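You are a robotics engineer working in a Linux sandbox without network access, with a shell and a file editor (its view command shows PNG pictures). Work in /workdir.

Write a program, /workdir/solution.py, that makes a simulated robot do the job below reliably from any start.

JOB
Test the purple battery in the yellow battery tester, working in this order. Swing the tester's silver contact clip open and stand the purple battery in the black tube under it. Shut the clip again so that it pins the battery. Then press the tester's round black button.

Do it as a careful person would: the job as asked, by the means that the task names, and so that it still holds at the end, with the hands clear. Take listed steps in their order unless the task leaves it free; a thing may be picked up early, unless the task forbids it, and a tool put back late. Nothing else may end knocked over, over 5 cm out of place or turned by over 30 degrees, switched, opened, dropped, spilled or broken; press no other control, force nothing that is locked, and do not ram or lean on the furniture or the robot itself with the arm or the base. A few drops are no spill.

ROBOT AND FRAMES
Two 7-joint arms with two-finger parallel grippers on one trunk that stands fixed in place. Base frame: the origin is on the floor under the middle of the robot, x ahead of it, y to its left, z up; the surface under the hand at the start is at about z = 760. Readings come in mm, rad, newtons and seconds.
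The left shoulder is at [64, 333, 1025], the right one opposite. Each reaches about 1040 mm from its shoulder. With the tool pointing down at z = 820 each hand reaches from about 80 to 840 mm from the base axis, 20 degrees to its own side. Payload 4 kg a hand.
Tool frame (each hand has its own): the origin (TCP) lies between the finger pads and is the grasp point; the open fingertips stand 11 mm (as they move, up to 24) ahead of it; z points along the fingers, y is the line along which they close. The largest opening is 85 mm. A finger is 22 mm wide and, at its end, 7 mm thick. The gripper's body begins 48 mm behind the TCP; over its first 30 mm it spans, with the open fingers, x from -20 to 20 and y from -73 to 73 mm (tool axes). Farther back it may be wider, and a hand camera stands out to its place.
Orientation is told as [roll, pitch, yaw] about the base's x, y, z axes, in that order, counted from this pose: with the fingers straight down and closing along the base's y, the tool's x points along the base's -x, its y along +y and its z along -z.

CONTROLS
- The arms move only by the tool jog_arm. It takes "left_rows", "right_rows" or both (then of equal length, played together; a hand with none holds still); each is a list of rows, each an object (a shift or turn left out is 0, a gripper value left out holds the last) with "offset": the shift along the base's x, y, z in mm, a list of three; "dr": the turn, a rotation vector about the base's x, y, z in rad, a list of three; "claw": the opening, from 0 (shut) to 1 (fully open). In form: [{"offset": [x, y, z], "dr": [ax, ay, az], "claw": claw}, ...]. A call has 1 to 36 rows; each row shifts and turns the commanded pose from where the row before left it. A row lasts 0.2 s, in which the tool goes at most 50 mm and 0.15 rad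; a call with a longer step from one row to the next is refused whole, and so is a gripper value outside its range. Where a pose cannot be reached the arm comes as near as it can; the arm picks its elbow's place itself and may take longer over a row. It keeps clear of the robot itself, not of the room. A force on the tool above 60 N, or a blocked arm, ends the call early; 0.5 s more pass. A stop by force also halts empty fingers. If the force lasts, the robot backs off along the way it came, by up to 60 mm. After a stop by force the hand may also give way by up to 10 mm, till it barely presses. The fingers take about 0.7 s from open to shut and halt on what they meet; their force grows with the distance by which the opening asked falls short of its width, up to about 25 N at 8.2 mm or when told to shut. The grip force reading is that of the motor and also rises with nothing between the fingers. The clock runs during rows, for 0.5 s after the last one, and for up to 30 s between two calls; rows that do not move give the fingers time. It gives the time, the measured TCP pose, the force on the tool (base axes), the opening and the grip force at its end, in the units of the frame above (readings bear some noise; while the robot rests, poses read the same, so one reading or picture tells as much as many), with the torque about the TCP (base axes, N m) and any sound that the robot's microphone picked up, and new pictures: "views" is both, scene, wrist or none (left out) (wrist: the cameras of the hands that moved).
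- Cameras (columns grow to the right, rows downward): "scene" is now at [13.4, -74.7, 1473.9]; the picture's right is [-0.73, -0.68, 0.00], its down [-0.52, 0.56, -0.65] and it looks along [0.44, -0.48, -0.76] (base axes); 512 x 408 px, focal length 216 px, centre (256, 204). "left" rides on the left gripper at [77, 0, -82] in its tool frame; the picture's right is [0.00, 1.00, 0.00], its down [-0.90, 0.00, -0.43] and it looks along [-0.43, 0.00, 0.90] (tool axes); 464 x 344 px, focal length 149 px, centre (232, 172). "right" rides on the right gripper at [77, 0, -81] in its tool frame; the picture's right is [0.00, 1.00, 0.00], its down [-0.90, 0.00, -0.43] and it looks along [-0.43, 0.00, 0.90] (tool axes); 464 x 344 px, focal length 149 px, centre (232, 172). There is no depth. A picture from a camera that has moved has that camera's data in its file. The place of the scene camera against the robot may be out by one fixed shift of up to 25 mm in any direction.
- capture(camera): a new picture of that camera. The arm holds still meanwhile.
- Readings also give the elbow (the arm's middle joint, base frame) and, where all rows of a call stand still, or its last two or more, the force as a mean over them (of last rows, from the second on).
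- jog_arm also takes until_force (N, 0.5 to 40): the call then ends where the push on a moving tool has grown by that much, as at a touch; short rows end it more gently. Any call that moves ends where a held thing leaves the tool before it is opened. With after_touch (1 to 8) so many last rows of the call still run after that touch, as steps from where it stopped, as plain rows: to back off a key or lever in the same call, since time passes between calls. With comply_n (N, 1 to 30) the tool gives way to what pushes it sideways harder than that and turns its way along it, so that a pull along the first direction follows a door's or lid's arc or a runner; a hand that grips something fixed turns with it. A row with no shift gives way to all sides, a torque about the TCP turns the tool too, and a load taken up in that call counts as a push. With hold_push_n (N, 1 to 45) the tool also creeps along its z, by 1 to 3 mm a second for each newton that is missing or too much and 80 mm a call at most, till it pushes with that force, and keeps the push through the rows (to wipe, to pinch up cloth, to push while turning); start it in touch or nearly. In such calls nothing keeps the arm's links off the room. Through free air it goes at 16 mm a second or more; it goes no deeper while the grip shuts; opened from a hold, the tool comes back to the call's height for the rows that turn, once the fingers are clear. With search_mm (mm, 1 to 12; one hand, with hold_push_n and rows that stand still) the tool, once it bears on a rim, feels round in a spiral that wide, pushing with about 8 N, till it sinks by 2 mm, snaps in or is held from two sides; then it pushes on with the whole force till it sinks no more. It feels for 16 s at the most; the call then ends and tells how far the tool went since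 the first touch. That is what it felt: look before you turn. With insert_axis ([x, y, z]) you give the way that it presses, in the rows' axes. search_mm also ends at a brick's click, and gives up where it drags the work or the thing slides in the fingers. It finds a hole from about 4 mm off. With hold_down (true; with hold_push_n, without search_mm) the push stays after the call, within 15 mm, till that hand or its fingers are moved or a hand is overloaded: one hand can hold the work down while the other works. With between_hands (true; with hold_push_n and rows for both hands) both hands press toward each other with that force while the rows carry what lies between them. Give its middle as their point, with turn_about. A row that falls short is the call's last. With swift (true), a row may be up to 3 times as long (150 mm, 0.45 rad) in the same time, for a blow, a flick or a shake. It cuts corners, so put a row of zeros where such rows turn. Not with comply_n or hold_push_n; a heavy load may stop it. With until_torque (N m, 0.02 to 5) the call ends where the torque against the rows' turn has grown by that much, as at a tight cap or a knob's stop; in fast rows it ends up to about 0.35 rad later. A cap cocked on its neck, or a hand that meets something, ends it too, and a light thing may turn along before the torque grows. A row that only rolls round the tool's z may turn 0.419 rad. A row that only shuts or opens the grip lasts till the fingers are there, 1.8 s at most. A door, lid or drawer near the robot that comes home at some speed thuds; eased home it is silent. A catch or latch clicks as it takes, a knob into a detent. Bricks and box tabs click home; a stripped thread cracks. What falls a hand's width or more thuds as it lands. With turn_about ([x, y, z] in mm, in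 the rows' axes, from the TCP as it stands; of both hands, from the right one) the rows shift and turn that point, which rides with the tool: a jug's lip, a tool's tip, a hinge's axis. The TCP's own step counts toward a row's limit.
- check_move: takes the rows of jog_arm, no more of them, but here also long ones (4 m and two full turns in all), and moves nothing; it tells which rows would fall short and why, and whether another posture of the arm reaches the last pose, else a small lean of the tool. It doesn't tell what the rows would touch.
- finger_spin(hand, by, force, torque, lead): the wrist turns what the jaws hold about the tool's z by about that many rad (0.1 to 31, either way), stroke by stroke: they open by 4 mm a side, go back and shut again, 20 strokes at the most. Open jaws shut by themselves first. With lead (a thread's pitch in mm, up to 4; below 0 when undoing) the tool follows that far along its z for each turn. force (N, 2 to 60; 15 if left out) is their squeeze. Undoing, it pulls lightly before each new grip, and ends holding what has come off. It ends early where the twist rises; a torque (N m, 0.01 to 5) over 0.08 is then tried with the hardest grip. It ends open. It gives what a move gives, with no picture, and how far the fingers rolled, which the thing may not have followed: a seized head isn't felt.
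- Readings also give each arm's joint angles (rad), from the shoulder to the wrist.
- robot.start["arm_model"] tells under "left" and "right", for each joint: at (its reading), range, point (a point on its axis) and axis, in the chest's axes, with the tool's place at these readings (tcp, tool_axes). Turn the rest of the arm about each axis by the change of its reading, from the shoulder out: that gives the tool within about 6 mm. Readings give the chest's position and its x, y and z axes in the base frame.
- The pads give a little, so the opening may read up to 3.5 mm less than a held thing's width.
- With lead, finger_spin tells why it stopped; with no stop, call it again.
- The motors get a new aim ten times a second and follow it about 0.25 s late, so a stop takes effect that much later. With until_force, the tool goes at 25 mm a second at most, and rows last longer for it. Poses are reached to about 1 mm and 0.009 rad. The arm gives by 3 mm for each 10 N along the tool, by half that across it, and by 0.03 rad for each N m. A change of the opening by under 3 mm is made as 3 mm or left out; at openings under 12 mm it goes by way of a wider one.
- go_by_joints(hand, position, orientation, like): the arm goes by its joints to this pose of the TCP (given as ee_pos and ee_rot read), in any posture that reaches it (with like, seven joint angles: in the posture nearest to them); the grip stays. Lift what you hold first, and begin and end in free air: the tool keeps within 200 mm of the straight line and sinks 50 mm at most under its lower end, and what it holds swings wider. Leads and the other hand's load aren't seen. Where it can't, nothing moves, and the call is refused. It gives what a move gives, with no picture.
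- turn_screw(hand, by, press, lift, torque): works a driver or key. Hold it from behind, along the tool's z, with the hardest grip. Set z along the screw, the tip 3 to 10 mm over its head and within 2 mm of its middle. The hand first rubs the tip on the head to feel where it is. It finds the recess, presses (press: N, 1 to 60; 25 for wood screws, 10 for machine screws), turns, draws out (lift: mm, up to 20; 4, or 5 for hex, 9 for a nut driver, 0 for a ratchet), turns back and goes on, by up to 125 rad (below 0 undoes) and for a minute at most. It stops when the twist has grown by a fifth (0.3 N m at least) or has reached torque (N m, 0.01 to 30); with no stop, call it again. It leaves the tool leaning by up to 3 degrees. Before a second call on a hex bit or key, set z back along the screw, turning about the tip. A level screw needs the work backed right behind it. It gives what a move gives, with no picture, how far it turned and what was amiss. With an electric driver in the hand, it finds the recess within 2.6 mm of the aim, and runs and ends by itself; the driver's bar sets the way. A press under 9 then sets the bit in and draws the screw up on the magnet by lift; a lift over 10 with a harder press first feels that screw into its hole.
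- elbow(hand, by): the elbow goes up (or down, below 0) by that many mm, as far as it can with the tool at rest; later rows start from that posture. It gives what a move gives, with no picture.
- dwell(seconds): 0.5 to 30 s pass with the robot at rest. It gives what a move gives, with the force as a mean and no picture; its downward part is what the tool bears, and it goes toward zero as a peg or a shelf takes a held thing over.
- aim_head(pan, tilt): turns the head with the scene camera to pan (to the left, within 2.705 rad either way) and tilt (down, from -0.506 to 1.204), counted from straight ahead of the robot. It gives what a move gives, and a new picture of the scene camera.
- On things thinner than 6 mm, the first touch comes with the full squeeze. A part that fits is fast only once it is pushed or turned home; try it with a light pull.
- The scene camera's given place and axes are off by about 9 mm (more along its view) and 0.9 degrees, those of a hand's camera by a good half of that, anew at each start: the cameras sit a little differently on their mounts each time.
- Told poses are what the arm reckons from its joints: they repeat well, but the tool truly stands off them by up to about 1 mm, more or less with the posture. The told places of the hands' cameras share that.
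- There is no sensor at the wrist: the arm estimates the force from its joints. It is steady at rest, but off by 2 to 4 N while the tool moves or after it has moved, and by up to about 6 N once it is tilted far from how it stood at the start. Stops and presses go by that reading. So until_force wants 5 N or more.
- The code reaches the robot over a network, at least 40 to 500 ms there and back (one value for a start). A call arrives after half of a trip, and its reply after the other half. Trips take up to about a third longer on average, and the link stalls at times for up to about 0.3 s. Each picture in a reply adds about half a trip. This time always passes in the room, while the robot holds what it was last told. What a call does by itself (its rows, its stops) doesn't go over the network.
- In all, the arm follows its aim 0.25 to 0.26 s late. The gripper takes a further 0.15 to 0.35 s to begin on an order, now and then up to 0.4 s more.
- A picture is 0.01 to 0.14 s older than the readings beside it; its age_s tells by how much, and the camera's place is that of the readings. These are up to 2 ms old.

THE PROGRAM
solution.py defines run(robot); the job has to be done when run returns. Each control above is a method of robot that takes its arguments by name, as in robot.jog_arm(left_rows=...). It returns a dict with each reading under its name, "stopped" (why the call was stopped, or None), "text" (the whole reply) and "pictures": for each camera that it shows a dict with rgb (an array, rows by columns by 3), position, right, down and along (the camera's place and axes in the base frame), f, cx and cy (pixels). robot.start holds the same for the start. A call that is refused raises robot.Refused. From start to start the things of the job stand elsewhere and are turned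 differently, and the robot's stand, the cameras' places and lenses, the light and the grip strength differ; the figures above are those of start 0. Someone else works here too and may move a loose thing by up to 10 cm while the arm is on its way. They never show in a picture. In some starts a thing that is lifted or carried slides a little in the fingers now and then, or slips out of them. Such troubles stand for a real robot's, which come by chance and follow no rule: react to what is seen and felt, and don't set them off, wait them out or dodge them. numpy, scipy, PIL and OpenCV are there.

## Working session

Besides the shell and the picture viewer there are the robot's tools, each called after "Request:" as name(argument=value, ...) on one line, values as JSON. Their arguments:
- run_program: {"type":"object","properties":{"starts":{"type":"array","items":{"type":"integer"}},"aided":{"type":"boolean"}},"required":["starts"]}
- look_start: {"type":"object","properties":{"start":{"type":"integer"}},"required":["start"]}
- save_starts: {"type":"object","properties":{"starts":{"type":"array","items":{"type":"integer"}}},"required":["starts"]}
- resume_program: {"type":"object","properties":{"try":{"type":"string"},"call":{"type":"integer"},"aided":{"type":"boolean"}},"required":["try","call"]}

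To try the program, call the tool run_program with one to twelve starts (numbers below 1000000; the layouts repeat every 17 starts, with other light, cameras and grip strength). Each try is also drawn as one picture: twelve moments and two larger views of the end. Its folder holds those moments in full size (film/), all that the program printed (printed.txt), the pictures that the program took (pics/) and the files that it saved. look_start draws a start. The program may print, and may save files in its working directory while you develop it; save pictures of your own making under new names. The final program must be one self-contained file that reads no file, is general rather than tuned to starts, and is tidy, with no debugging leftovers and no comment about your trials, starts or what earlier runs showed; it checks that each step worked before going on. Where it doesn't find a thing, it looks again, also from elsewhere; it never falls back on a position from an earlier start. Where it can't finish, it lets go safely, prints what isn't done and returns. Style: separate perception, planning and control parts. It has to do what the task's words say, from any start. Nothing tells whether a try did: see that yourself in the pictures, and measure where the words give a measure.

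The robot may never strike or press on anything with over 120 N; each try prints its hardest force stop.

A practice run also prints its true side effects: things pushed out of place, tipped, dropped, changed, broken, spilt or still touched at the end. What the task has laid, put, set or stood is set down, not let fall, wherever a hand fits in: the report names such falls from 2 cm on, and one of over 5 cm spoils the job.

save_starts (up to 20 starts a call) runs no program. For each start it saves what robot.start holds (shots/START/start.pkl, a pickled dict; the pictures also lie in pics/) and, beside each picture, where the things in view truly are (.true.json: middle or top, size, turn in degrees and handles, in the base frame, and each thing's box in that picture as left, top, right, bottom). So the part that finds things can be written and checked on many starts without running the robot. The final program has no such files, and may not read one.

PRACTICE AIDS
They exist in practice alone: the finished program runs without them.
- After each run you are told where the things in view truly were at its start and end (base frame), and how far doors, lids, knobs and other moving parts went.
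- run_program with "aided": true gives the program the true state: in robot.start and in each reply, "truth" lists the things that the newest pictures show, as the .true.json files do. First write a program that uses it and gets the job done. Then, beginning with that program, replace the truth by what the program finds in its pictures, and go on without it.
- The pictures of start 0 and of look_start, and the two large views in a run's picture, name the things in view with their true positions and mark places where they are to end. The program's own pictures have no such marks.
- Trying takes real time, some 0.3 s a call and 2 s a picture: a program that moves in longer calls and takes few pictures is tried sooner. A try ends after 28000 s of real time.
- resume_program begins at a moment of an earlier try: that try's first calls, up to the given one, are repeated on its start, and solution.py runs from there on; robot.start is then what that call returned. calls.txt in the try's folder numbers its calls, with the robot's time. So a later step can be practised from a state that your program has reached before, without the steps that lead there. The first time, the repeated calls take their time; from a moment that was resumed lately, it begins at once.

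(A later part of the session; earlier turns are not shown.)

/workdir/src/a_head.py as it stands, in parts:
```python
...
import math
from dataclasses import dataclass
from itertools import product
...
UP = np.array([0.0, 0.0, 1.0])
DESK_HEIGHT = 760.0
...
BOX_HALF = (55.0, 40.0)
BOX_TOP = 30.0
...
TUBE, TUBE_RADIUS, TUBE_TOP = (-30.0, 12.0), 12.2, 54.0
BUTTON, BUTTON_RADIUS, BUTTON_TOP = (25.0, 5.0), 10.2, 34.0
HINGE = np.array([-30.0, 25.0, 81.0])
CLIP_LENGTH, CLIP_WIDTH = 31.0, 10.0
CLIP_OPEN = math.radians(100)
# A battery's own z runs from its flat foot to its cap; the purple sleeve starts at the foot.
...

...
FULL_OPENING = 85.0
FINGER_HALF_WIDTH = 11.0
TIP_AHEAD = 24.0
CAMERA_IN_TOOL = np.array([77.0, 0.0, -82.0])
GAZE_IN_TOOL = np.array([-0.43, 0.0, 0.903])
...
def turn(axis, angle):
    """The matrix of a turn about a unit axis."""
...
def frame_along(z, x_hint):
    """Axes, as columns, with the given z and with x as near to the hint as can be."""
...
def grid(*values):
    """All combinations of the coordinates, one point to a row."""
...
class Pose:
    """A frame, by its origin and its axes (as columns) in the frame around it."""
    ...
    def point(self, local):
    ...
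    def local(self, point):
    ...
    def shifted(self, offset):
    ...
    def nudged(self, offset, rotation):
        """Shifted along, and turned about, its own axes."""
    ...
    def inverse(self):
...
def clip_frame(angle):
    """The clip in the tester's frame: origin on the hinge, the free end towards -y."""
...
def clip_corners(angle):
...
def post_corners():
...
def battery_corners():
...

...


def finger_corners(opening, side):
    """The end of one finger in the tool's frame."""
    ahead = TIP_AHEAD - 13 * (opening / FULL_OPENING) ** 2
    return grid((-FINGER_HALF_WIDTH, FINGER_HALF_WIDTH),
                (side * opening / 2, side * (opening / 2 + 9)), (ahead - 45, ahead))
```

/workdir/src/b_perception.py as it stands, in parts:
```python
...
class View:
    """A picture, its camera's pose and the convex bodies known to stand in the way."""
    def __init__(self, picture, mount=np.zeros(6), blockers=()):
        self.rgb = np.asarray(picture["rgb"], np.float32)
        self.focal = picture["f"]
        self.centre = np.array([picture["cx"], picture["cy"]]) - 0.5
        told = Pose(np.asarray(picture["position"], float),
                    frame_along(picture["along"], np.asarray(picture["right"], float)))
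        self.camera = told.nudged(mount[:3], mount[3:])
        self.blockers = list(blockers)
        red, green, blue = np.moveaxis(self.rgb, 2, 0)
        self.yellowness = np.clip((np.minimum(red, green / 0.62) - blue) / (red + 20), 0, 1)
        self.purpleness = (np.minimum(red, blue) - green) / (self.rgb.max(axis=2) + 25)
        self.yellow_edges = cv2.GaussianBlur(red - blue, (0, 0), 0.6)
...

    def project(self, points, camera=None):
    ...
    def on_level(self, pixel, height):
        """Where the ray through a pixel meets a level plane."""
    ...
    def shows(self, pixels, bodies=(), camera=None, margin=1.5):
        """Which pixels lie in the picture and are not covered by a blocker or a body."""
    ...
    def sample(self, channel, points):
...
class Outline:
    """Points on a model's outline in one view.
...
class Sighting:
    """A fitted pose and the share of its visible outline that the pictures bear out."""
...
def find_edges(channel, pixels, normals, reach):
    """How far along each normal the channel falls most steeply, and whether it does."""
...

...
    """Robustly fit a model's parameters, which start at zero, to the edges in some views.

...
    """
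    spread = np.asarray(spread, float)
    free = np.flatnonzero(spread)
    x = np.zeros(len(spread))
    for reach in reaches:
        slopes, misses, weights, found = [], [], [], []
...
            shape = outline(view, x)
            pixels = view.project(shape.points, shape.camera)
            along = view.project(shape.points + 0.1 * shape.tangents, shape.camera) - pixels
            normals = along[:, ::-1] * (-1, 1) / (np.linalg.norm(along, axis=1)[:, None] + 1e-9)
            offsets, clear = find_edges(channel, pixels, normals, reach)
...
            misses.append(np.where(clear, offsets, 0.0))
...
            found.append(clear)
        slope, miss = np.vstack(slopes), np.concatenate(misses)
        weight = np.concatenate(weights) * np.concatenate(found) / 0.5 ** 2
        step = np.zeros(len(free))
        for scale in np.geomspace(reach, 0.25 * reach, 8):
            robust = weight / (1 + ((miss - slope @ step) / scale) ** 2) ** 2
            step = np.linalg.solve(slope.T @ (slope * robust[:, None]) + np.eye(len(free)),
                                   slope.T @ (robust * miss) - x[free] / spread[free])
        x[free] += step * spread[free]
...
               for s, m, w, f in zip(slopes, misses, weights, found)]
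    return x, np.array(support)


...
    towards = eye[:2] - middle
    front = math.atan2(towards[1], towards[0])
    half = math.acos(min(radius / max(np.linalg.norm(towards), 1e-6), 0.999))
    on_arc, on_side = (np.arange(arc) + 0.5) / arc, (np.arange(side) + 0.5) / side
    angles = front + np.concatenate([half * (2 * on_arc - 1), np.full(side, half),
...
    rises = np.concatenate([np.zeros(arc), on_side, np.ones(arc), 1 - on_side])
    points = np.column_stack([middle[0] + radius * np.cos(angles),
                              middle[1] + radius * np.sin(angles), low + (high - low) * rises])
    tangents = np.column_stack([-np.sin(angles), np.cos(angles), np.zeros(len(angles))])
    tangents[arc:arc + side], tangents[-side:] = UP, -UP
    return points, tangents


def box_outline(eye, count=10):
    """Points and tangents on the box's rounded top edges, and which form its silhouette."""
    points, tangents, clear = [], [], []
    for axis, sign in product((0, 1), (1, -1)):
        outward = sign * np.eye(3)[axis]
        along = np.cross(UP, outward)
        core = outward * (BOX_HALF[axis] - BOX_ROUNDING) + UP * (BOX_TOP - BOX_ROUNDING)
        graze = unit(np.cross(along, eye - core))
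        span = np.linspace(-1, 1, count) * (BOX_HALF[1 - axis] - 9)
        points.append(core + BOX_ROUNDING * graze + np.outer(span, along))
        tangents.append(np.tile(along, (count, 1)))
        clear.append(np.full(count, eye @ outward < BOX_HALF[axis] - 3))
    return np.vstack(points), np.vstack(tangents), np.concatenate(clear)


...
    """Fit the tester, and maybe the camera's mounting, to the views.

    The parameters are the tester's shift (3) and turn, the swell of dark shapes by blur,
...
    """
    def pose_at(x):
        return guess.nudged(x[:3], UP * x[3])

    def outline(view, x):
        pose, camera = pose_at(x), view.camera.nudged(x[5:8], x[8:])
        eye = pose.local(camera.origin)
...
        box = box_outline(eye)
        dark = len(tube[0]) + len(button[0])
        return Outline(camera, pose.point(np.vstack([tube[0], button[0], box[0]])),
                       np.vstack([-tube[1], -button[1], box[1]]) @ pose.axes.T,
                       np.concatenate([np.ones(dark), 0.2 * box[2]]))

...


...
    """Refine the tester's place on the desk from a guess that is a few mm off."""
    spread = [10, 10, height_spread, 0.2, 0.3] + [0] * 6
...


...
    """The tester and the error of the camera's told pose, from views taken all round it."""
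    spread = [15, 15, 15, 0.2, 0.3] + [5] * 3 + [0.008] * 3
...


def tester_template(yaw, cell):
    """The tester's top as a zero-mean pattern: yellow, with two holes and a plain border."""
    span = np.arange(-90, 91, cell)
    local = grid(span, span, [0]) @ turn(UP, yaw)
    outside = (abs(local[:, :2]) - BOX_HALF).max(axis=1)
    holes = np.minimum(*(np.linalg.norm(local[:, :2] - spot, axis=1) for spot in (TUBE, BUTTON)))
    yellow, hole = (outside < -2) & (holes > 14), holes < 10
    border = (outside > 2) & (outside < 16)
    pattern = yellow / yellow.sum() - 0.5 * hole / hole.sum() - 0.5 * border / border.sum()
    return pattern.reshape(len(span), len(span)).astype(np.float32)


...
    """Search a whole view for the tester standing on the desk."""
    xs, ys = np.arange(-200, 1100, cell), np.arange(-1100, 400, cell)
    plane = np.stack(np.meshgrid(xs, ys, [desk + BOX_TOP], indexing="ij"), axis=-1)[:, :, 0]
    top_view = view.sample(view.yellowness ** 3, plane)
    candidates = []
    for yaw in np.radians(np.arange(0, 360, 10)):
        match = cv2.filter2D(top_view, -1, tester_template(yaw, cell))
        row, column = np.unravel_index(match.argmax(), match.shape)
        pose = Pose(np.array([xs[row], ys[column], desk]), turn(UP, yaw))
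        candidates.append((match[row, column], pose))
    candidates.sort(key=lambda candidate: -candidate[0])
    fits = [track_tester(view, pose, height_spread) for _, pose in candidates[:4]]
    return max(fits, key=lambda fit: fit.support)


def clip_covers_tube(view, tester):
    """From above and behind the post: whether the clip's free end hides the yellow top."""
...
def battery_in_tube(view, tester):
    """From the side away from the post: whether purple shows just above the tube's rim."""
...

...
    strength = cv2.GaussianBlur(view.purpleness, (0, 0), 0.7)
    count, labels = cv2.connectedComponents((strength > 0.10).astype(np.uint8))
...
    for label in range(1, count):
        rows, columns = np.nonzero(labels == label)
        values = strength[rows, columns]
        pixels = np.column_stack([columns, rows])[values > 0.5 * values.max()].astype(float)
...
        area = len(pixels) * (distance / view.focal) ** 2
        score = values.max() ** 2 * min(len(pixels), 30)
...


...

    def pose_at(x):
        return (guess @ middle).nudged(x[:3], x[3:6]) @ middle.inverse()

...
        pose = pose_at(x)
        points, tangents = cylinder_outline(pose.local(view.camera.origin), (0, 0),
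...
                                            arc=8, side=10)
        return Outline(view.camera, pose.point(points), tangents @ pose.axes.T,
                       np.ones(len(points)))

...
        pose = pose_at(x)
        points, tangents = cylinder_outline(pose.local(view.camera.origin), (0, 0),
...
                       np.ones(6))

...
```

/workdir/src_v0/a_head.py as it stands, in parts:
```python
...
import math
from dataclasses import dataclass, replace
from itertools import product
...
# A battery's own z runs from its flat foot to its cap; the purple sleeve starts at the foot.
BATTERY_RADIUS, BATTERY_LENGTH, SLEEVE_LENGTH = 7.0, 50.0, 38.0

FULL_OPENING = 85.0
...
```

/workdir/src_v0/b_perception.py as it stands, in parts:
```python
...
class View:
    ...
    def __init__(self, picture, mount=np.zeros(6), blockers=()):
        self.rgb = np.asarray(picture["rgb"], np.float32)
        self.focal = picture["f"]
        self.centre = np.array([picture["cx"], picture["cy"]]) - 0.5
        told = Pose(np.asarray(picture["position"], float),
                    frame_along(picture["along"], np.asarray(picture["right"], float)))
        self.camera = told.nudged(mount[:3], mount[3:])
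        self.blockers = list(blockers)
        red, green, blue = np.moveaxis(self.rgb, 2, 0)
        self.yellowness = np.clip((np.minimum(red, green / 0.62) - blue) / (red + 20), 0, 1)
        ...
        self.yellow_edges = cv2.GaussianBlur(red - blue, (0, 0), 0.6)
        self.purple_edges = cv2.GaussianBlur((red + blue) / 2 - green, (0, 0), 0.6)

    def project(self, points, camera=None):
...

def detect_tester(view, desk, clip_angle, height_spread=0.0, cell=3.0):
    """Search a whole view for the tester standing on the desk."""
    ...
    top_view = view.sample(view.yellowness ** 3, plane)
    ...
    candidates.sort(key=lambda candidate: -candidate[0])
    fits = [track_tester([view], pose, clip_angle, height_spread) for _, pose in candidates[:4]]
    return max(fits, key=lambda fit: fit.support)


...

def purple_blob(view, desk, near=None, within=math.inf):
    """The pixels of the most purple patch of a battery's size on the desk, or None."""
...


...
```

```bash
cd /workdir && cp -r src src_v0 && python - <<'E'
import re
p='src/a_head.py'; s=open(p).read()
s=s.replace('''BATTERY_RADIUS, BATTERY_LENGTH, SLEEVE_LENGTH = 7.0, 50.0, 38.0
''','''BATTERY_RADIUS, BATTERY_LENGTH, SLEEVE_LENGTH = 7.0, 49.0, 37.0
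''')
s=s.replace('''FULL_OPENING = 85.0
''','''FINGERS_DOWN = np.diag([-1.0, 1.0, -1.0])
FULL_OPENING = 85.0
''')
s=s.replace("from dataclasses import dataclass, replace","from dataclasses import dataclass")
s=s.replace('''def finger_corners(''','''def mast_bodies():
    """All that may stand on the box, in the tester's frame: post, clip and battery."""
    return [post_corners(), clip_corners(0), clip_corners(CLIP_OPEN),
            battery_corners() + (*TUBE, BOX_TOP)]


def finger_corners(''')
open(p,'w').write(s)

p='src/b_perception.py'; s=open(p).read()
s=s.replace('''        self.purple_edges = cv2.GaussianBlur((red + blue) / 2 - green, (0, 0), 0.6)
''','''        self.battery_edges = cv2.GaussianBlur(blue - 0.8 * red, (0, 0), 0.6)
        self.sleeve_edges = cv2.GaussianBlur((red + blue) / 2 - green, (0, 0), 0.6)
''')
a=s.index('def fit_outlines'); b=s.index('def cylinder_outline')
s=s[:a]+'''def fit_outlines(parts, spread, reaches, hiding=lambda x: ()):
    """Robustly fit a model's parameters, which start at zero, to the edges in some views.

    Each part is a view, one of its channels and a function of the view and the parameters
    that gives an Outline. hiding gives the model's own bodies that may cover an outline.
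    spread is how far each parameter is expected to stray; 0 fixes it. Returns the
    parameters and, for each part, the share of the visible outline that was found.
    """
    spread = np.asarray(spread, float)
    free = np.flatnonzero(spread)
    x = np.zeros(len(spread))
    for reach in reaches:
        slopes, misses, weights, found = [], [], [], []
        for view, channel, outline in parts:
            shape = outline(view, x)
            pixels = view.project(shape.points, shape.camera)
            along = view.project(shape.points + 0.1 * shape.tangents, shape.camera) - pixels
            normals = along[:, ::-1] * (-1, 1) / (np.linalg.norm(along, axis=1)[:, None] + 1e-9)
            offsets, clear = find_edges(channel, pixels, normals, reach)
            varied = [outline(view, x + 1e-3 * spread[k] * np.eye(len(x))[k]) for k in free]
            moves = [view.project(other.points, other.camera) - pixels for other in varied]
            slopes.append(np.column_stack([1e3 * (move * normals).sum(1) for move in moves]))
            misses.append(np.where(clear, offsets, 0.0))
            weights.append(shape.weights * view.shows(pixels, hiding(x), shape.camera))
            found.append(clear)
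        slope, miss = np.vstack(slopes), np.concatenate(misses)
        weight = np.concatenate(weights) * np.concatenate(found) / 0.5 ** 2
        step = np.zeros(len(free))
        for scale in np.geomspace(reach, 0.25 * reach, 8):
            robust = weight / (1 + ((miss - slope @ step) / scale) ** 2) ** 2
            step = np.linalg.solve(slope.T @ (slope * robust[:, None]) + np.eye(len(free)),
                                   slope.T @ (robust * miss) - x[free] / spread[free])
        x[free] += step * spread[free]
    support = [(w * f * (abs(m - s @ step) < 0.8)).sum() / max(w.sum(), 0.25 * len(w))
               for s, m, w, f in zip(slopes, misses, weights, found)]
    return x, np.array(support)


'''+s[b:]
a=s.index('def fit_tester'); b=s.index('def tester_template')
s=s[:a]+'''def fit_tester(views, guess, spread, reaches):
    """Fit the tester, and maybe the camera's mounting, to the views.

    The parameters are the tester's shift (3) and turn, the swell of dark shapes by blur,
    and the camera's shift (3) and turn (3). Returns the Sighting and the mounting.
    """
    def pose_at(x):
        return guess.nudged(x[:3], UP * x[3])

    def outline(view, x):
        pose, camera = pose_at(x), view.camera.nudged(x[5:8], x[8:])
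        eye = pose.local(camera.origin)
        tube = cylinder_outline(eye, TUBE, TUBE_RADIUS + x[4], BOX_TOP, TUBE_TOP)
        button = cylinder_outline(eye, BUTTON, BUTTON_RADIUS + x[4], BOX_TOP, BUTTON_TOP, side=1)
        box = box_outline(eye)
        dark = len(tube[0]) + len(button[0])
        return Outline(camera, pose.point(np.vstack([tube[0], button[0], box[0]])),
                       np.vstack([-tube[1], -button[1], box[1]]) @ pose.axes.T,
                       np.concatenate([np.ones(dark), 0.2 * box[2]]))

    x, support = fit_outlines([(view, view.yellow_edges, outline) for view in views], spread,
                              reaches, lambda x: map(pose_at(x).point, mast_bodies()))
    return Sighting(pose_at(x), support.min()), x[5:]


def track_tester(view, guess, height_spread=0.0):
    """Refine the tester's place on the desk from a guess that is a few mm off."""
    spread = [10, 10, height_spread, 0.2, 0.3] + [0] * 6
    return fit_tester([view], guess, spread, (5, 3, 2, 2))[0]


def calibrate(views, guess):
    """The tester and the error of the camera's told pose, from views taken all round it."""
    spread = [15, 15, 15, 0.2, 0.3] + [5] * 3 + [0.008] * 3
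    return fit_tester(views, guess, spread, (9, 7, 5, 4, 3, 2, 2, 2))


'''+s[b:]
s=s.replace('def detect_tester(view, desk, clip_angle, height_spread=0.0, cell=3.0):','def detect_tester(view, desk, height_spread=0.0, cell=3.0):')
s=s.replace('track_tester([view], pose, clip_angle, height_spread)','track_tester(view, pose, height_spread)')
a=s.index('def cylinder_outline'); b=s.index('def box_outline')
s=s[:a]+'''def cylinder_outline(eye, middle, radius, low, high, arc=12, side=6):
    """Points and tangents round an upright cylinder's silhouette, the near low arc first."""
    towards = eye[:2] - middle
    front = math.atan2(towards[1], towards[0])
    half = math.acos(min(radius / max(np.linalg.norm(towards), 1e-6), 0.999))
    on_arc, on_side = (np.arange(arc) + 0.5) / arc, (np.arange(side) + 0.5) / side
    angles = front + np.concatenate([half * (2 * on_arc - 1), np.full(side, half),
                                     half + 2 * (math.pi - half) * on_arc, np.full(side, -half)])
    rises = np.concatenate([np.zeros(arc), on_side, np.ones(arc), 1 - on_side])
    points = np.column_stack([middle[0] + radius * np.cos(angles),
                              middle[1] + radius * np.sin(angles), low + (high - low) * rises])
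    tangents = np.column_stack([-np.sin(angles), np.cos(angles), np.zeros(len(angles))])
    tangents[arc:arc + side], tangents[-side:] = UP, -UP
    return points, tangents


'''+s[b:]
a=s.index('def purple_blob')
s=s[:a]+'''def purple_patches(view, desk):
    """The purple patches of about a battery's size, as a score and points on the desk."""
    strength = cv2.GaussianBlur(view.purpleness, (0, 0), 0.7)
    count, labels = cv2.connectedComponents((strength > 0.10).astype(np.uint8))
    patches = []
    for label in range(1, count):
        rows, columns = np.nonzero(labels == label)
        values = strength[rows, columns]
        pixels = np.column_stack([columns, rows])[values > 0.5 * values.max()].astype(float)
        distance = view.camera.local(view.on_level(pixels.mean(axis=0), desk))[2]
        area = len(pixels) * (distance / view.focal) ** 2
        score = values.max() ** 2 * min(len(pixels), 30)
        if area < 2500 and distance < 1200 and score > 0.15:
            patches.append((score, pixels))
    return sorted(patches, key=lambda patch: -patch[0])


def fit_battery(view, guess, spread, reaches=(4, 3, 2, 2)):
    """Fit the battery; spread holds for shifts and turns in the guess's own axes."""
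    middle = Pose(UP * BATTERY_LENGTH / 2, np.eye(3))

    def pose_at(x):
        return (guess @ middle).nudged(x[:3], x[3:6]) @ middle.inverse()

    def silhouette(view, x):
        pose = pose_at(x)
        points, tangents = cylinder_outline(pose.local(view.camera.origin), (0, 0),
                                            BATTERY_RADIUS + x[6], -x[6], BATTERY_LENGTH + x[6],
                                            arc=8, side=10)
        return Outline(view.camera, pose.point(points), tangents @ pose.axes.T,
                       np.ones(len(points)))

    def sleeve_end(view, x):
        pose = pose_at(x)
        points, tangents = cylinder_outline(pose.local(view.camera.origin), (0, 0),
                                            BATTERY_RADIUS, SLEEVE_LENGTH, BATTERY_LENGTH)
        return Outline(view.camera, pose.point(points[3:9]), -tangents[3:9] @ pose.axes.T,
                       np.ones(6))

    parts = [(view, view.battery_edges, silhouette), (view, view.sleeve_edges, sleeve_end)]
    x, support = fit_outlines(parts, [*spread, 0.3], reaches)
    pose = pose_at(x)
    sleeve = pose.point(grid((-3, 0, 3), (-3, 0, 3), np.linspace(4, 24, 6)))
    purple = np.percentile(view.sample(view.purpleness, sleeve), 75) > 0.15
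    return Sighting(pose, purple * np.average(support, weights=(3, 1)))


def standing_at(place, facing):
    """An upright battery with its foot at a place and its x along a level direction."""
    return Pose(np.asarray(place, float), frame_along(UP, facing))


def detect_battery(view, desk):
    """Search a close view for the battery on the desk; None where nothing is purple."""
    fits = []
    for _, pixels in purple_patches(view, desk)[:3]:
        middle = view.on_level(pixels.mean(axis=0), desk + 0.4 * SLEEVE_LENGTH)
        guess = standing_at((*middle[:2], desk), np.eye(3)[0])
        fits.append(fit_battery(view, guess, (5, 5, 0, 0, 0, 0)))
    return max(fits, key=lambda fit: fit.support, default=None)
'''
open(p,'w').write(s)
E
cat > src/c_planning.py <<'E'


# ======================================================================================
# Planning
# ======================================================================================

FRONT = math.pi / 2
TRAVEL_HEIGHT = 175.0
STAND_OFF = 45.0
WORKING_OPENING = 30.0
GRIP_HEIGHT = 29.0

# Heading and tilt of the hand, in the tester's frame, for looks at the tester.
OVERHEAD_LOOK = (FRONT, math.radians(40))
FRONT_LOOK = (FRONT, math.radians(-15))
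CALIBRATION_LOOKS = ((FRONT - math.radians(55), 0.0), (FRONT + math.radians(85), 0.0),
                     OVERHEAD_LOOK, FRONT_LOOK)


def stance(heading, tilt=0.0):
    """Tool axes with a level closing line; tilt swings the fingers to the camera's side."""
    return turn(UP, heading) @ turn((0, 1, 0), tilt) @ FINGERS_DOWN


def heading_of(axes):
    return math.atan2(-axes[0, 1], axes[1, 1])


def wrapped(angle):
    return (angle + math.pi) % (2 * math.pi) - math.pi


def turn_between(start, goal):
    return Rotation.from_matrix(goal.axes @ start.axes.T).as_rotvec()


def at_least(pose, level):
    return pose.shifted(UP * max(level - pose.origin[2], 0.0))


def route(start, goal, level, neutral_heading):
    """Up to a level, across and down, turning the way that spares the wrist's end stops."""
    first, last = at_least(start, level), at_least(goal, level)
    swing = (wrapped(heading_of(goal.axes) - neutral_heading)
             - wrapped(heading_of(start.axes) - neutral_heading))
    halfway = Pose((first.origin + last.origin) / 2, turn(UP, swing / 2) @ start.axes)
    return [first, halfway, last, goal] if abs(swing) > 2 else [first, last, goal]


def rows_along(start, poses, step, turn_step=0.13):
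    """Rows for straight moves from pose to pose."""
    rows = []
    for before, after in zip([start, *poses], poses):
        offset, rotation = after.origin - before.origin, turn_between(before, after)
        count = math.ceil(max(np.linalg.norm(offset) / step, np.linalg.norm(rotation) / turn_step))
        rows += [{"offset": (offset / count).tolist(), "dr": (rotation / count).tolist()}
                 for _ in range(count)]
    return rows or [{"offset": [0.0, 0.0, 0.0]}]


def viewpoint(target, axes, distance):
    """The tool's pose that puts a target in the middle of the camera's picture."""
    return Pose(target - axes @ (CAMERA_IN_TOOL + distance * GAZE_IN_TOOL), axes)


def tester_viewpoint(heading, tilt):
    return viewpoint(np.array([-5.0, 8.0, 45.0]), stance(heading, tilt), 210)


def lookouts(home):
    """High places from which the hand's camera sees the desk all round."""
    return [Pose(home.origin + (*shift, -60), turn(UP, heading) @ home.axes)
            for shift in ((0, 0), (-40, 140), (-140, 0))
            for heading in (0, math.pi / 2, math.pi)]


@dataclass(frozen=True)
class Swing:
    """How to pinch the clip by its edges (in the tester's frame) and how far to turn it."""

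    grasp: Pose
    angle: float


def clip_swing(angle, along, under, tilt, goal):
    """Put the pads' outer corner so far along and under the clip, clear of its post."""
    axes = stance(FRONT, tilt)
    corner = clip_frame(angle).point((0, -along, -under))
    return Swing(Pose(corner - axes @ (FINGER_HALF_WIDTH, 0, TIP_AHEAD), axes), goal - angle)


OPENING_SWING = clip_swing(0, 22, 8, math.radians(-40), math.radians(98))
SHUTTING_SWING = clip_swing(math.radians(98), 25, 8, math.radians(58), math.radians(12))


def fingertips_on(spot, heading):
    """The upright tool with its shut fingertips on a spot."""
    return Pose(np.asarray(spot, float) + UP * TIP_AHEAD, stance(heading))


CLIP_PRESS = fingertips_on((TUBE[0], TUBE[1] - 6, HINGE[2] + 1), FRONT)
BUTTON_PRESS = fingertips_on((*BUTTON, BUTTON_TOP), FRONT + math.pi / 2)


def hand_boxes(opening):
    """The hand as boxes in the tool's frame, each by its middle and its half sizes."""
    half = opening / 2
    middles = [(0, 0, 15), (0, 0, -4), (0, 0, -25), (0, 0, -56), (0, 0, -216), (65, 0, -94)]
    sizes = [(11, half + 8, 9), (12, half + 16, 10), (20, half + 35, 11), (20, 75, 20),
             (45, 75, 150), (30, 60, 26)]
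    return np.array(middles, float), np.array(sizes, float)


def tester_points():
    """Points all over the tester with its clip open, in its own frame."""
    box = grid(np.linspace(-1, 1, 12) * BOX_HALF[0], np.linspace(-1, 1, 9) * BOX_HALF[1],
               (10, BOX_TOP))
    tube = grid((-10, 0, 10), (-10, 0, 10), [TUBE_TOP]) + (*TUBE, 0)
    mast = HINGE + grid((-5, 5), (-2, 6), np.linspace(-45, CLIP_LENGTH, 10))
    return np.vstack([box, tube, mast])


def clearance(tool, opening, points):
    """The least distance between the hand and some points."""
    middles, sizes = hand_boxes(opening)
    outside = np.maximum(abs(tool.local(points)[:, None] - middles) - sizes, 0)
    return np.linalg.norm(outside, axis=2).min()


def battery_grasp(foot, heading):
    return Pose(foot + UP * (GRIP_HEIGHT + TIP_AHEAD), stance(heading))


def grasp_headings(foot, tester, neutral_heading):
    """Headings to grasp a standing battery: clear of the tester first, then least turn."""
    points = tester.point(tester_points())
    wanted = heading_of(tester.axes) + FRONT

    def cost(heading):
        room = clearance(battery_grasp(foot, heading), WORKING_OPENING, points)
        return -min(room, 15.0) + abs(wrapped(heading - wanted))

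    return sorted(neutral_heading + np.radians(np.arange(-150, 151, 10)), key=cost)


def over_tube(tester, grip, height):
    """The tool's pose that holds the battery upright with its foot over the tube."""
    return tester @ standing_at((*TUBE, height), np.array([0.0, -1.0, 0.0])) @ grip.inverse()
E
cat > src/d_control.py <<'E'


# ======================================================================================
# Control
# ======================================================================================

MAX_ROWS = 36
MAX_ROUNDS = 20
TESTER_SUPPORT = 0.75
BATTERY_SUPPORT = 0.6


class Setback(Exception):
    """A step did not go as planned and has to be begun again."""


class Arm:
    """The right arm's moves, each checked against its readings."""

    def __init__(self, robot):
        self.robot = robot
        self.read(robot.start)

    def read(self, reply):
        axes = Rotation.from_euler("xyz", reply["right_ee_rot"]).as_matrix() @ FINGERS_DOWN
        self.tool = Pose(np.array(reply["right_ee_pos"], float), axes)
        self.width = reply["right_width"]
        self.neutral_heading = heading_of(axes) - reply["right_joint angles"][6]
        self.clicked = "click" in reply["text"]

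    def play(self, rows, **options):
        """Run the rows; returns why they were stopped, or None."""
        for first in range(0, len(rows), MAX_ROWS):
            reply = self.robot.jog_arm(right_rows=rows[first:first + MAX_ROWS], **options)
            self.read(reply)
            if reply["stopped"]:
                return reply["stopped"]
        return None

    def move(self, *poses, step=40.0, tolerance=2.0, **options):
        """Go through the poses and settle on the last one."""
        goal = poses[-1]
        for path in (poses, [goal], [goal]):
            stopped = self.play(rows_along(self.tool, path, step), **options)
            if stopped:
                raise Setback(f"a move was stopped: {stopped}")
            miss = max(np.linalg.norm(goal.origin - self.tool.origin),
                       50 * np.linalg.norm(turn_between(self.tool, goal)))
            if miss < tolerance:
                return
        if miss > tolerance + 2:
            raise Setback("a pose is out of reach")

    def travel(self, goal, level, step=40.0):
        self.move(*route(self.tool, goal, level, self.neutral_heading), step=step)

    def push(self, depth, force, step=2.0):
        """Go straight down till a touch; returns whether there was one."""
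        rows = rows_along(self.tool, [self.tool.shifted(-UP * depth)], step)
        return self.play(rows, until_force=force) is not None

    def swing(self, pivot, axis, angle, sink):
        """Turn about a hinge, sinking a little at first so as not to lift the work."""
        count = math.ceil(abs(angle) / math.radians(5))
        rows = [{"dr": (axis * angle / count).tolist()} for _ in range(count)]
        rows[0]["offset"] = [0.0, 0.0, -sink]
        stopped = self.play(rows, turn_about=(pivot - self.tool.origin).tolist())
        if stopped:
            raise Setback(f"the swing was stopped: {stopped}")

    def set_opening(self, opening):
        self.play([{"claw": opening / FULL_OPENING}])

    def holds(self, thickness):
        return thickness - 3.5 < self.width < thickness + 2.0

    def finger_bodies(self):
        return [self.tool.point(finger_corners(self.width, side)) for side in (1, -1)]


class Job:
    """The steps of the job and what is known of the scene."""

    def __init__(self, robot):
        self.robot = robot
        self.arm = Arm(robot)
        self.home = self.arm.tool
        self.mount = np.zeros(6)
        self.calibrated = False
        self.tester = None
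        self.desk = DESK_HEIGHT
        self.recent_views = []
        self.grip = None
        self.shut = self.loaded = self.pressed = False

    # ---- Looking -----------------------------------------------------------------------

    def look(self):
        picture = self.robot.capture(camera="right")["pictures"]["right"]
        view = View(picture, self.mount, self.arm.finger_bodies())
        self.recent_views = [view, *self.recent_views[:5]]
        return view

    def travel(self, goal, step=40.0):
        self.arm.travel(goal, self.desk + TRAVEL_HEIGHT, step)

    def look_from(self, pose):
        self.travel(pose)
        return self.look()

    def views_all_round(self):
        """One view after another from high above the desk."""
        yield self.look()
        for pose in lookouts(self.home):
            try:
                yield self.look_from(pose)
            except Setback:
                continue

    def find_tester(self):
        for view in self.views_all_round():
            sighting = detect_tester(view, self.desk, 0 if self.calibrated else 10)
            if sighting.support > 0.85:
                self.tester = Pose(np.append(sighting.pose.origin[:2], self.desk),
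                                   sighting.pose.axes)
                return
        raise Setback("the tester is not in sight")

    def calibrate_camera(self):
        views = [self.look_from(self.tester @ tester_viewpoint(*look))
                 for look in CALIBRATION_LOOKS]
        sighting, mount = calibrate(views, self.tester)
        if sighting.support < TESTER_SUPPORT:
            self.tester = None
            raise Setback("the views of the tester do not agree")
        self.tester, self.desk = sighting.pose, sighting.pose.origin[2]
        self.mount, self.calibrated = mount, True

    def follow_tester(self, view):
        """Find the tester again in a view; returns how far its tube has moved."""
        sighting = track_tester(view, self.tester)
        if sighting.support < TESTER_SUPPORT:
            sighting = detect_tester(view, self.desk)
        if sighting.support < TESTER_SUPPORT:
            self.tester = None
            raise Setback("the tester is no longer where it was")
        moved = np.linalg.norm(sighting.pose.point(HINGE) - self.tester.point(HINGE))
        self.tester = sighting.pose
        return moved

    def look_at_tester(self, look):
        for _ in range(3):
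            view = self.look_from(self.tester @ tester_viewpoint(*look))
            if self.follow_tester(view) < 10:
                return view
        raise Setback("the tester keeps moving")

    def inspect(self):
        """See where the tester is, how its clip stands and whether the battery is in."""
        self.arm.set_opening(FULL_OPENING)
        if self.tester is None:
            self.find_tester()
        if not self.calibrated:
            self.calibrate_camera()
        self.shut = clip_covers_tube(self.look_at_tester(OVERHEAD_LOOK), self.tester)
        self.loaded = battery_in_tube(self.look_at_tester(FRONT_LOOK), self.tester)

    def approach(self, target, opening):
        """Come down to a pose in the tester's frame, looking again on the way."""
        self.travel(at_least(self.tester @ target, self.desk + TRAVEL_HEIGHT))
        self.arm.set_opening(opening)
        if self.follow_tester(self.look()) > 5:
            raise Setback("the tester was moved")
        self.arm.move((self.tester @ target).shifted(UP * 25))
        if self.follow_tester(self.look()) > 4:
            raise Setback("the tester was moved")
        self.arm.move(self.tester @ target, step=5, tolerance=0.7, until_force=12)
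        if self.follow_tester(self.look()) > 2.5:
            raise Setback("the tester was moved")

    # ---- The clip and the button -------------------------------------------------------

    def swing_clip(self, swing):
        self.approach(swing.grasp, WORKING_OPENING)
        self.arm.set_opening(0)
        if not self.arm.holds(CLIP_WIDTH):
            raise Setback("the fingers missed the clip")
        self.arm.swing(self.tester.point(HINGE), -self.tester.axes[:, 0], swing.angle, 1.2)
        self.let_go()

    def open_clip(self):
        self.swing_clip(OPENING_SWING)

    def shut_clip(self):
        self.swing_clip(SHUTTING_SWING)

    def seat_clip(self):
        """Press the clip home and feel that it lies level on the battery."""
        self.approach(CLIP_PRESS.shifted(UP * 8), 0)
        touched = self.arm.push(14, 8)
        height = self.arm.tool.origin[2] - (self.tester @ CLIP_PRESS).origin[2]
        self.rise()
        if not touched or height > 4:
            raise Setback("the clip does not lie on the battery")

    def press_button(self):
        self.seat_clip()
        self.approach(BUTTON_PRESS.shifted(UP * 6), 0)
        lowest = (self.tester @ BUTTON_PRESS).origin[2] - 12
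        for _ in range(4):
            self.arm.push(self.arm.tool.origin[2] - lowest, 10, step=1.5)
            self.pressed = self.arm.clicked
            if self.pressed:
                break
        self.rise()
        if not self.pressed:
            raise Setback("the button did not click")

    # ---- The battery -------------------------------------------------------------------

    def purple_places(self):
        """Places worth a closer look: from the latest views first, then from new ones."""
        def places(views):
            patches = [(score, view.on_level(pixels.mean(axis=0), self.desk + 15))
                       for view in views for score, pixels in purple_patches(view, self.desk)]
            return [place for _, place in sorted(patches, key=lambda patch: -patch[0])]

        yield from places(self.recent_views)
        for view in self.views_all_round():
            yield from places([view])

    def find_battery(self):
        tried = []
        for place in self.purple_places():
            if any(np.linalg.norm(place - other) < 30 for other in tried):
                continue
            tried.append(place)
            axes = self.tester.axes @ stance(FRONT)
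            over = Pose(np.append(place[:2], self.desk + 160) + 40 * axes[:, 0], axes)
            sighting = detect_battery(self.look_from(over), self.desk)
            if sighting and sighting.support > BATTERY_SUPPORT:
                return sighting.pose
        raise Setback("the purple battery is not in sight")

    def follow_battery(self, battery, within):
        sighting = fit_battery(self.look(), battery, (4, 4, 0, 0, 0, 0))
        moved = np.linalg.norm(sighting.pose.origin - battery.origin)
        if sighting.support < BATTERY_SUPPORT or moved > within:
            raise Setback("the battery was moved")
        return sighting.pose

    def pick_battery(self):
        battery = self.find_battery()
        heading = grasp_headings(battery.origin, self.tester, self.arm.neutral_heading)[0]
        self.travel(battery_grasp(battery.origin, heading).shifted(UP * 95))
        self.arm.set_opening(WORKING_OPENING)
        battery = self.follow_battery(battery, 10)
        self.arm.move(battery_grasp(battery.origin, heading).shifted(UP * 32), step=5,
                      until_force=12)
        battery = self.follow_battery(battery, 5)
        self.arm.move(battery_grasp(battery.origin, heading), step=5, tolerance=0.7,
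                      until_force=12)
        battery = self.follow_battery(battery, 3)
        self.arm.set_opening(0)
        if not self.arm.holds(2 * BATTERY_RADIUS):
            raise Setback("the fingers missed the battery")
        held = self.arm.tool.inverse() @ standing_at(battery.origin, self.arm.tool.axes[:, 0])
        self.grip = Pose(held.origin * (1, 0, 1), held.axes)

    def follow_grip(self, view):
        """See how the battery now sits between the fingers."""
        if not self.arm.holds(2 * BATTERY_RADIUS):
            raise Setback("the battery slipped out")
        sighting = fit_battery(view, self.arm.tool @ self.grip, (1, 0.7, 4, 0, 0.02, 0))
        if sighting.support < BATTERY_SUPPORT:
            raise Setback("the battery cannot be made out in the hand")
        self.grip = self.arm.tool.inverse() @ sighting.pose
        view.blockers.append(sighting.pose.point(battery_corners()))

    def line_up(self, height):
        """Bring the battery's foot over the tube's middle, at a height in its frame."""
        for _ in range(4):
            view = self.look()
            self.follow_grip(view)
            self.follow_tester(view)
            goal = over_tube(self.tester, self.grip, height)
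            if np.linalg.norm(goal.point(self.grip.origin)
                              - self.arm.tool.point(self.grip.origin)) < 0.7:
                return
            self.arm.move(goal, step=10, tolerance=0.4)

    def insert_battery(self):
        self.travel(over_tube(self.tester, self.grip, 122), step=25)
        self.line_up(122)
        self.arm.move(over_tube(self.tester, self.grip, TUBE_TOP + 6), step=10)
        for _ in range(5):
            self.line_up(TUBE_TOP + 4)
            touched = self.arm.push(TUBE_TOP + 8 - BOX_TOP, 7)
            foot = self.tester.local(self.arm.tool.point(self.grip.origin))
            if touched and foot[2] < BOX_TOP + 8:
                self.grip = None
                self.let_go()
                return
            self.arm.move(over_tube(self.tester, self.grip, TUBE_TOP + 4), step=10)
        raise Setback("the battery does not go into the tube")

    def load_battery(self):
        self.pick_battery()
        self.insert_battery()

    # ---- The whole job -----------------------------------------------------------------

    def rise(self):
        self.arm.play(rows_along(self.arm.tool,
                                 [at_least(self.arm.tool, self.desk + TRAVEL_HEIGHT)], 25))

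    def let_go(self):
        self.grip = None
        if self.arm.width < WORKING_OPENING - 5:
            self.arm.set_opening(WORKING_OPENING)
        self.rise()

    def steps_left(self):
        """The steps still to do, by name, as the latest inspection found things."""
        steps = []
        if not self.loaded:
            if self.shut:
                steps.append(("open the clip", self.open_clip))
            steps.append(("stand the battery in the tube", self.load_battery))
        if steps or not self.shut:
            steps.append(("shut the clip", self.shut_clip))
        if steps or not self.pressed:
            steps.append(("press the button", self.press_button))
        return steps

    def carry_out(self):
        for _ in range(MAX_ROUNDS):
            try:
                self.inspect()
                steps = self.steps_left()
                if not steps:
                    print("Done: the battery is pinned in the tester and the button was pressed.")
                    return
                self.pressed = False
                name, step = steps[0]
                print(f"Next: {name}.")
                step()
            except (Setback, self.robot.Refused) as setback:
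                print(f"Setback: {setback}.")
                self.let_go()
        print("Not done:", ", ".join(name for name, _ in self.steps_left()))


def run(robot):
    Job(robot).carry_out()
E
cat > tools/dev.py <<'E'


# ---- dev only
import pickle, sys
_LOG=[]
_look=Job.look
def _dev_look(self):
    r=self.robot.capture(camera="right")
    f=sys._getframe(1); tag=[]
    while f and f.f_code.co_name!='carry_out':
        tag.append(f.f_code.co_name); f=f.f_back
    pic=r['pictures']['right']
    _LOG.append(dict(tag='/'.join(tag[::-1]),pic=pic,truth=r.get('truth'),tool=(self.arm.tool.origin,self.arm.tool.axes),width=self.arm.width,mount=self.mount,
        tester=None if self.tester is None else (self.tester.origin,self.tester.axes),grip=None if self.grip is None else (self.grip.origin,self.grip.axes),desk=self.desk,calls=len(_CALLS)))
    class R:
        def capture(s,camera): return r
    keep=self.robot; self.robot=R()
    try: return _look(self)
    finally: self.robot=keep
Job.look=_dev_look
_CALLS=[]
_read=Arm.read
def _dev_read(self,reply):
    _read(self,reply)
    f=sys._getframe(1); tag=[]
    while f and f.f_code.co_name not in('carry_out','run'):
        tag.append(f.f_code.co_name); f=f.f_back
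    _CALLS.append(dict(tag='/'.join(tag[::-1]),**{k:v for k,v in reply.items() if k not in('pictures','arm_model') and not k.startswith('left')}))
Arm.read=_dev_read
_run=run
def run(robot):
    try: _run(robot)
    finally: pickle.dump((_LOG,_CALLS),open('log.pkl','wb'))
E
cat > tools/build.sh <<'E'
#!/bin/bash
cd /workdir
cat src/a_head.py src/b_perception.py src/c_planning.py src/d_control.py > tools/prog.py
cp tools/prog.py solution.py
if [ "$1" = dev ]; then cat tools/dev.py >> solution.py; fi
if [ -n "$2" ]; then cat $2 >> solution.py; fi
python -c "import ast;ast.parse(open('solution.py').read())"
E
chmod +x tools/build.sh
cat > tools/cm.py <<'E'
_run2=run
def run(robot):
    for rows in ([{'offset':[0,0,-100]}],[{'offset':[0,0,-100]},{'offset':[900,0,0]}],[{'offset':[-100,0,-200]},{'dr':[0,-1.3,0]}]):
        r=robot.check_move(right_rows=rows); print({k:v for k,v in r.items() if k!='truth'})
    _run2(robot)
E
tools/build.sh dev tools/cm.py; export OMP_NUM_THREADS=1 OPENBLAS_NUM_THREADS=1; python - <<'E'
import sys,pickle;sys.path.insert(0,'tools')
from prog import *
print(OPENING_SWING,SHUTTING_SWING)
def tp(r):
    t=[t for t in r['truth'] if t['name']=='battery tester'][0]
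    return Pose(np.array([*t['centre'][:2],760.]),turn(UP,math.radians(t['yaw'])))
for run in('006_start0','006_start5','006_start9'):
    log=dict(pickle.load(open(f'runs/{run}/log.pkl','rb')));T=tp(log['v0'])
    s,m=calibrate([View(log[n]['pictures']['right']) for n in('v1','v2','v3','v4')],T.shifted([5,-4,-8]))
    print(run,(s.pose.origin-T.origin).round(2),s.support)
    V={n:View(r['pictures']['right'],m) for n,r in log.items()}
    print([(n,round(float(track_tester(V[n],s.pose).support),2)) for n in V])
    for n in('b0','b1','b2'):
        d=detect_battery(V[n],s.pose.origin[2]); print(n,d and (d.pose.origin.round(1),round(d.support,2)))
E
```

```text
Swing(grasp=Pose(origin=array([-30.        ,  -4.00041376,  98.45573034]), axes=array([[-1.70096036e-16, -1.00000000e+00,  1.42727521e-16],
       [-7.66044443e-01,  2.22044605e-16,  6.42787610e-01],
       [-6.42787610e-01,  0.00000000e+00, -7.66044443e-01]])), angle=1.710422666954443) Swing(grasp=Pose(origin=array([-30.        ,  46.73944919, 110.25961981]), axes=array([[-1.17665714e-16, -1.00000000e+00, -1.88304504e-16],
       [-5.29919264e-01,  2.22044605e-16, -8.48048096e-01],
       [ 8.48048096e-01,  0.00000000e+00, -5.29919264e-01]])), angle=-1.5009831567151233)
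006_start0 [-0.09 -0.32  0.68] 0.8974358974358972
[('v0', 0.91), ('v1', 0.99), ('v2', 0.9), ('v3', 0.92), ('v4', 0.96), ('pre', 0.97), ('at', 0.96), ('half', 0.94), ('open', 0.53), ('opened', 0.95), ('w1', 0.99), ('w2', 0.88), ('w3', 0.69), ('b0', 0.47), ('b1', 0.0), ('b2', 0.0), ('b3', 0.0), ('b4', 0.47), ('i0', 0.96), ('i1', 0.95), ('i2', 0.84), ('i3', 0.95), ('c0', 0.94), ('c1', 0.51), ('c2', 0.94), ('c3', 0.96), ('c4', 0.97), ('c5', 0.96), ('c6', 0.96), ('p0', 0.74), ('p1', 0.38), ('p2', 0.29), ('end', 0.96)]
b0 (array([ 495.8, -303.1,  760.7]), np.float64(0.94))
b1 (array([ 495.6, -303.6,  760.7]), np.float64(0.83))
b2 (array([ 495.7, -303.9,  760.7]), np.float64(0.94))
006_start5 [ 0.6  -0.7   0.39] 0.9702970297029703
[('v0', 1.0), ('v1', 1.0), ('v2', 0.98), ('v3', 0.99), ('v4', 0.98), ('pre', 0.97), ('at', 0.96), ('half', 0.98), ('open', 0.55), ('opened', 0.99), ('w1', 1.0), ('w2', 0.98), ('w3', 0.96), ('b0', 1.0), ('b1', 0.98), ('b2', 0.96), ('b3', 0.99), ('b4', 1.0), ('i0', 1.0), ('i1', 0.99), ('i2', 0.98), ('i3', 0.99), ('c0', 0.99), ('c1', 0.55), ('c2', 0.98), ('c3', 0.97), ('c4', 0.98), ('c5', 0.99), ('c6', 0.99), ('p0', 0.81), ('p1', 0.41), ('p2', 0.29), ('end', 1.0)]
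b0 (array([ 317.6, -435.6,  760.4]), np.float64(0.96))
b1 (array([ 318.1, -435.9,  760.4]), np.float64(0.81))
b2 (array([ 317.2, -435.7,  760.4]), np.float64(0.83))
006_start9 [-0.73  0.01  1.15] 0.9789029535864979
[('v0', 1.0), ('v1', 0.98), ('v2', 1.0), ('v3', 1.0), ('v4', 0.99), ('pre', 0.98), ('at', 0.99), ('half', 0.94), ('open', 0.55), ('opened', 1.0), ('w1', 0.94), ('w2', 0.99), ('w3', 1.0), ('b0', 1.0), ('b1', 1.0), ('b2', 0.48), ('b3', 0.48), ('b4', 1.0), ('i0', 1.0), ('i1', 1.0), ('i2', 0.89), ('i3', 1.0), ('c0', 0.96), ('c1', 0.55), ('c2', 0.94), ('c3', 1.0), ('c4', 0.98), ('c5', 0.97), ('c6', 0.99), ('p0', 0.79), ('p1', 0.42), ('p2', 0.29), ('end', 1.0)]
b0 (array([ 473.6, -423.9,  761.1]), np.float64(0.94))
b1 (array([ 473.8, -423.4,  761.1]), np.float64(0.88))
b2 (array([ 473.6, -423.2,  761.1]), np.float64(0.94))
```

Request:
run_program(starts=[5], aided=true)

```text
start 5: the program ran to its end; ended at 324 s after 243 calls; force stops 0; side effects: none; picture: runs/009_start5/film.png
truly, at the start (base frame, mm): tester contact clip middle [348.0, -489.0, 840.0], turned to -0.0 degrees (shut 0.0, open 100.0); rechargeable battery middle [318.0, -436.0, 785.0], turned -64.0 degrees; tester well top [350.0, -488.0, 790.0], turned -45.0 degrees; test button middle [383.0, -532.0, 791.0], slid to -0.0 (shut 0.0, open 2.0); battery tester middle [362.0, -517.0, 799.0], turned -45.0 degrees; play button middle [478.0, -760.0, 803.0], slid to -0.0 (shut 0.0, open 2.0); erase button middle [451.0, -787.0, 803.0], slid to -0.0 (shut 0.0, open 2.0); answering machine middle [509.0, -763.0, 781.0], turned -135.0 degrees; rechargeable battery middle [178.0, -532.0, 785.0], turned -45.0 degrees; blunt pencil middle [584.0, -443.0, 764.0],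 turned -135.0 degrees; blunt pencil middle [596.0, -456.0, 764.0], turned -135.0 degrees; blunt pencil middle [609.0, -469.0, 764.0], turned -135.0 degrees; blunt pencil middle [622.0, -481.0, 764.0], turned -135.0 degrees; stapler arm middle [171.0, -778.0, 801.0], turned to -0.0 degrees (shut 0.0, open 9.0); stapler middle [170.0, -778.0, 776.0], turned -25.0 degrees; fuses drawer middle [705.0, -798.0, 1099.0], slid to 0.0 (shut 0.0, open 125.0)
truly, at the end (base frame, mm): tester contact clip middle [359.0, -478.0, 856.0], turned to 100.0 degrees (shut 0.0, open 100.0); rechargeable battery middle [318.0, -436.0, 785.0], turned -64.0 degrees; tester well top [349.0, -489.0, 790.0], turned -43.0 degrees; test button middle [384.0, -532.0, 791.0], slid to -0.0 (shut 0.0, open 2.0); battery tester middle [362.0, -518.0, 799.0], turned -43.0 degrees; rechargeable battery middle [178.0, -532.0, 785.0], turned -45.0 degrees; blunt pencil middle [584.0, -443.0, 764.0], turned -135.0 degrees; blunt pencil middle [596.0, -456.0, 764.0], turned -135.0 degrees; blunt pencil middle [609.0, -469.0, 764.0], turned -135.0 degrees; blunt pencil middle [622.0, -481.0, 764.0], turned -135.0 degrees; answering machine middle [509.0, -763.0, 781.0], turned -135.0 degrees; rechargeable battery middle [697.0, -279.0, 785.0], turned -45.0 degrees
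truly, parts that move: tester contact clip turns from 0 (shut) to 100 (open) degrees: -0 at the start, -0 to 100 on the way, 100 at the end; test button slides from 0 (shut) to 2 (open) mm: -0 at the start, -0 to -0 on the way, -0 at the end; play button slides from 0 (shut) to 2 (open) mm: -0 at the start, -0 to -0 on the way, -0 at the end; erase button slides from 0 (shut) to 2 (open) mm: -0 at the start, -0 to -0 on the way, -0 at the end; stapler arm turns from 0 (shut) to 9 (open) degrees: -0 at the start, -0 to -0 on the way, -0 at the end; fuses drawer slides from 0 (shut) to 125 (open) mm: 0 at the start, 0 to 0 on the way, 0 at the end; shavings drawer slides from 0 (shut) to 50 (open) mm: 0 at the start, 0 to 0 on the way, 0 at the end
{'stopped': None, 'text': 'every row is in reach', 'every row is in reach': '', 'pictures': {}}
{'stopped': None, 'text': 'right hand would fall short: row 2 (row 2: joint 4 at its end (1 is at the shoulder); short by 575.0 mm and 0.0 rad; no clear posture reaches the last pose from here)', 'right hand would fall short': 'row 2 (row 2: joint 4 at its end (1 is at the shoulder); short by 575.0 mm and 0.0 rad; no clear posture reaches the last pose from here)', 'pictures': {}}
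{'stopped': None, 'text': 'every row is in reach', 'every row is in reach': '', 'pictures': {}}
Next: open the clip.
Next: stand the battery in the tube.
Setback: the battery was moved.
Next: stand the battery in the tube.
Setback: the battery was moved.
Next: stand the battery in the tube.
Setback: the battery was moved.
Next: stand the battery in the tube.
Setback: the battery was moved.
Next: stand the battery in the tube.
Setback: the battery was moved.
Next: stand the battery in the tube.
Setback: the battery was moved.
Next: stand the battery in the tube.
Setback: the battery was moved.
Next: stand the battery in the tube.
Setback: the battery was moved.
Next: stand the battery in the tube.
Setback: the battery was moved.
Next: stand the battery in the tube.
Setback: the battery was moved.
Next: stand the battery in the tube.
Setback: the battery was moved.
Next: stand the battery in the tube.
Setback: the battery was moved.
Next: stand the battery in the tube.
Setback: the battery was moved.
Next: stand the battery in the tube.
Setback: the battery was moved.
Next: stand the battery in the tube.
Setback: the battery was moved.
Next: stand the battery in the tube.
Setback: the battery was moved.
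Next: stand the battery in the tube.
Setback: the battery was moved.
Next: stand the battery in the tube.
Setback: the battery was moved.
Next: stand the battery in the tube.
Setback: the battery was moved.
Not done: stand the battery in the tube, shut the clip, press the button
```

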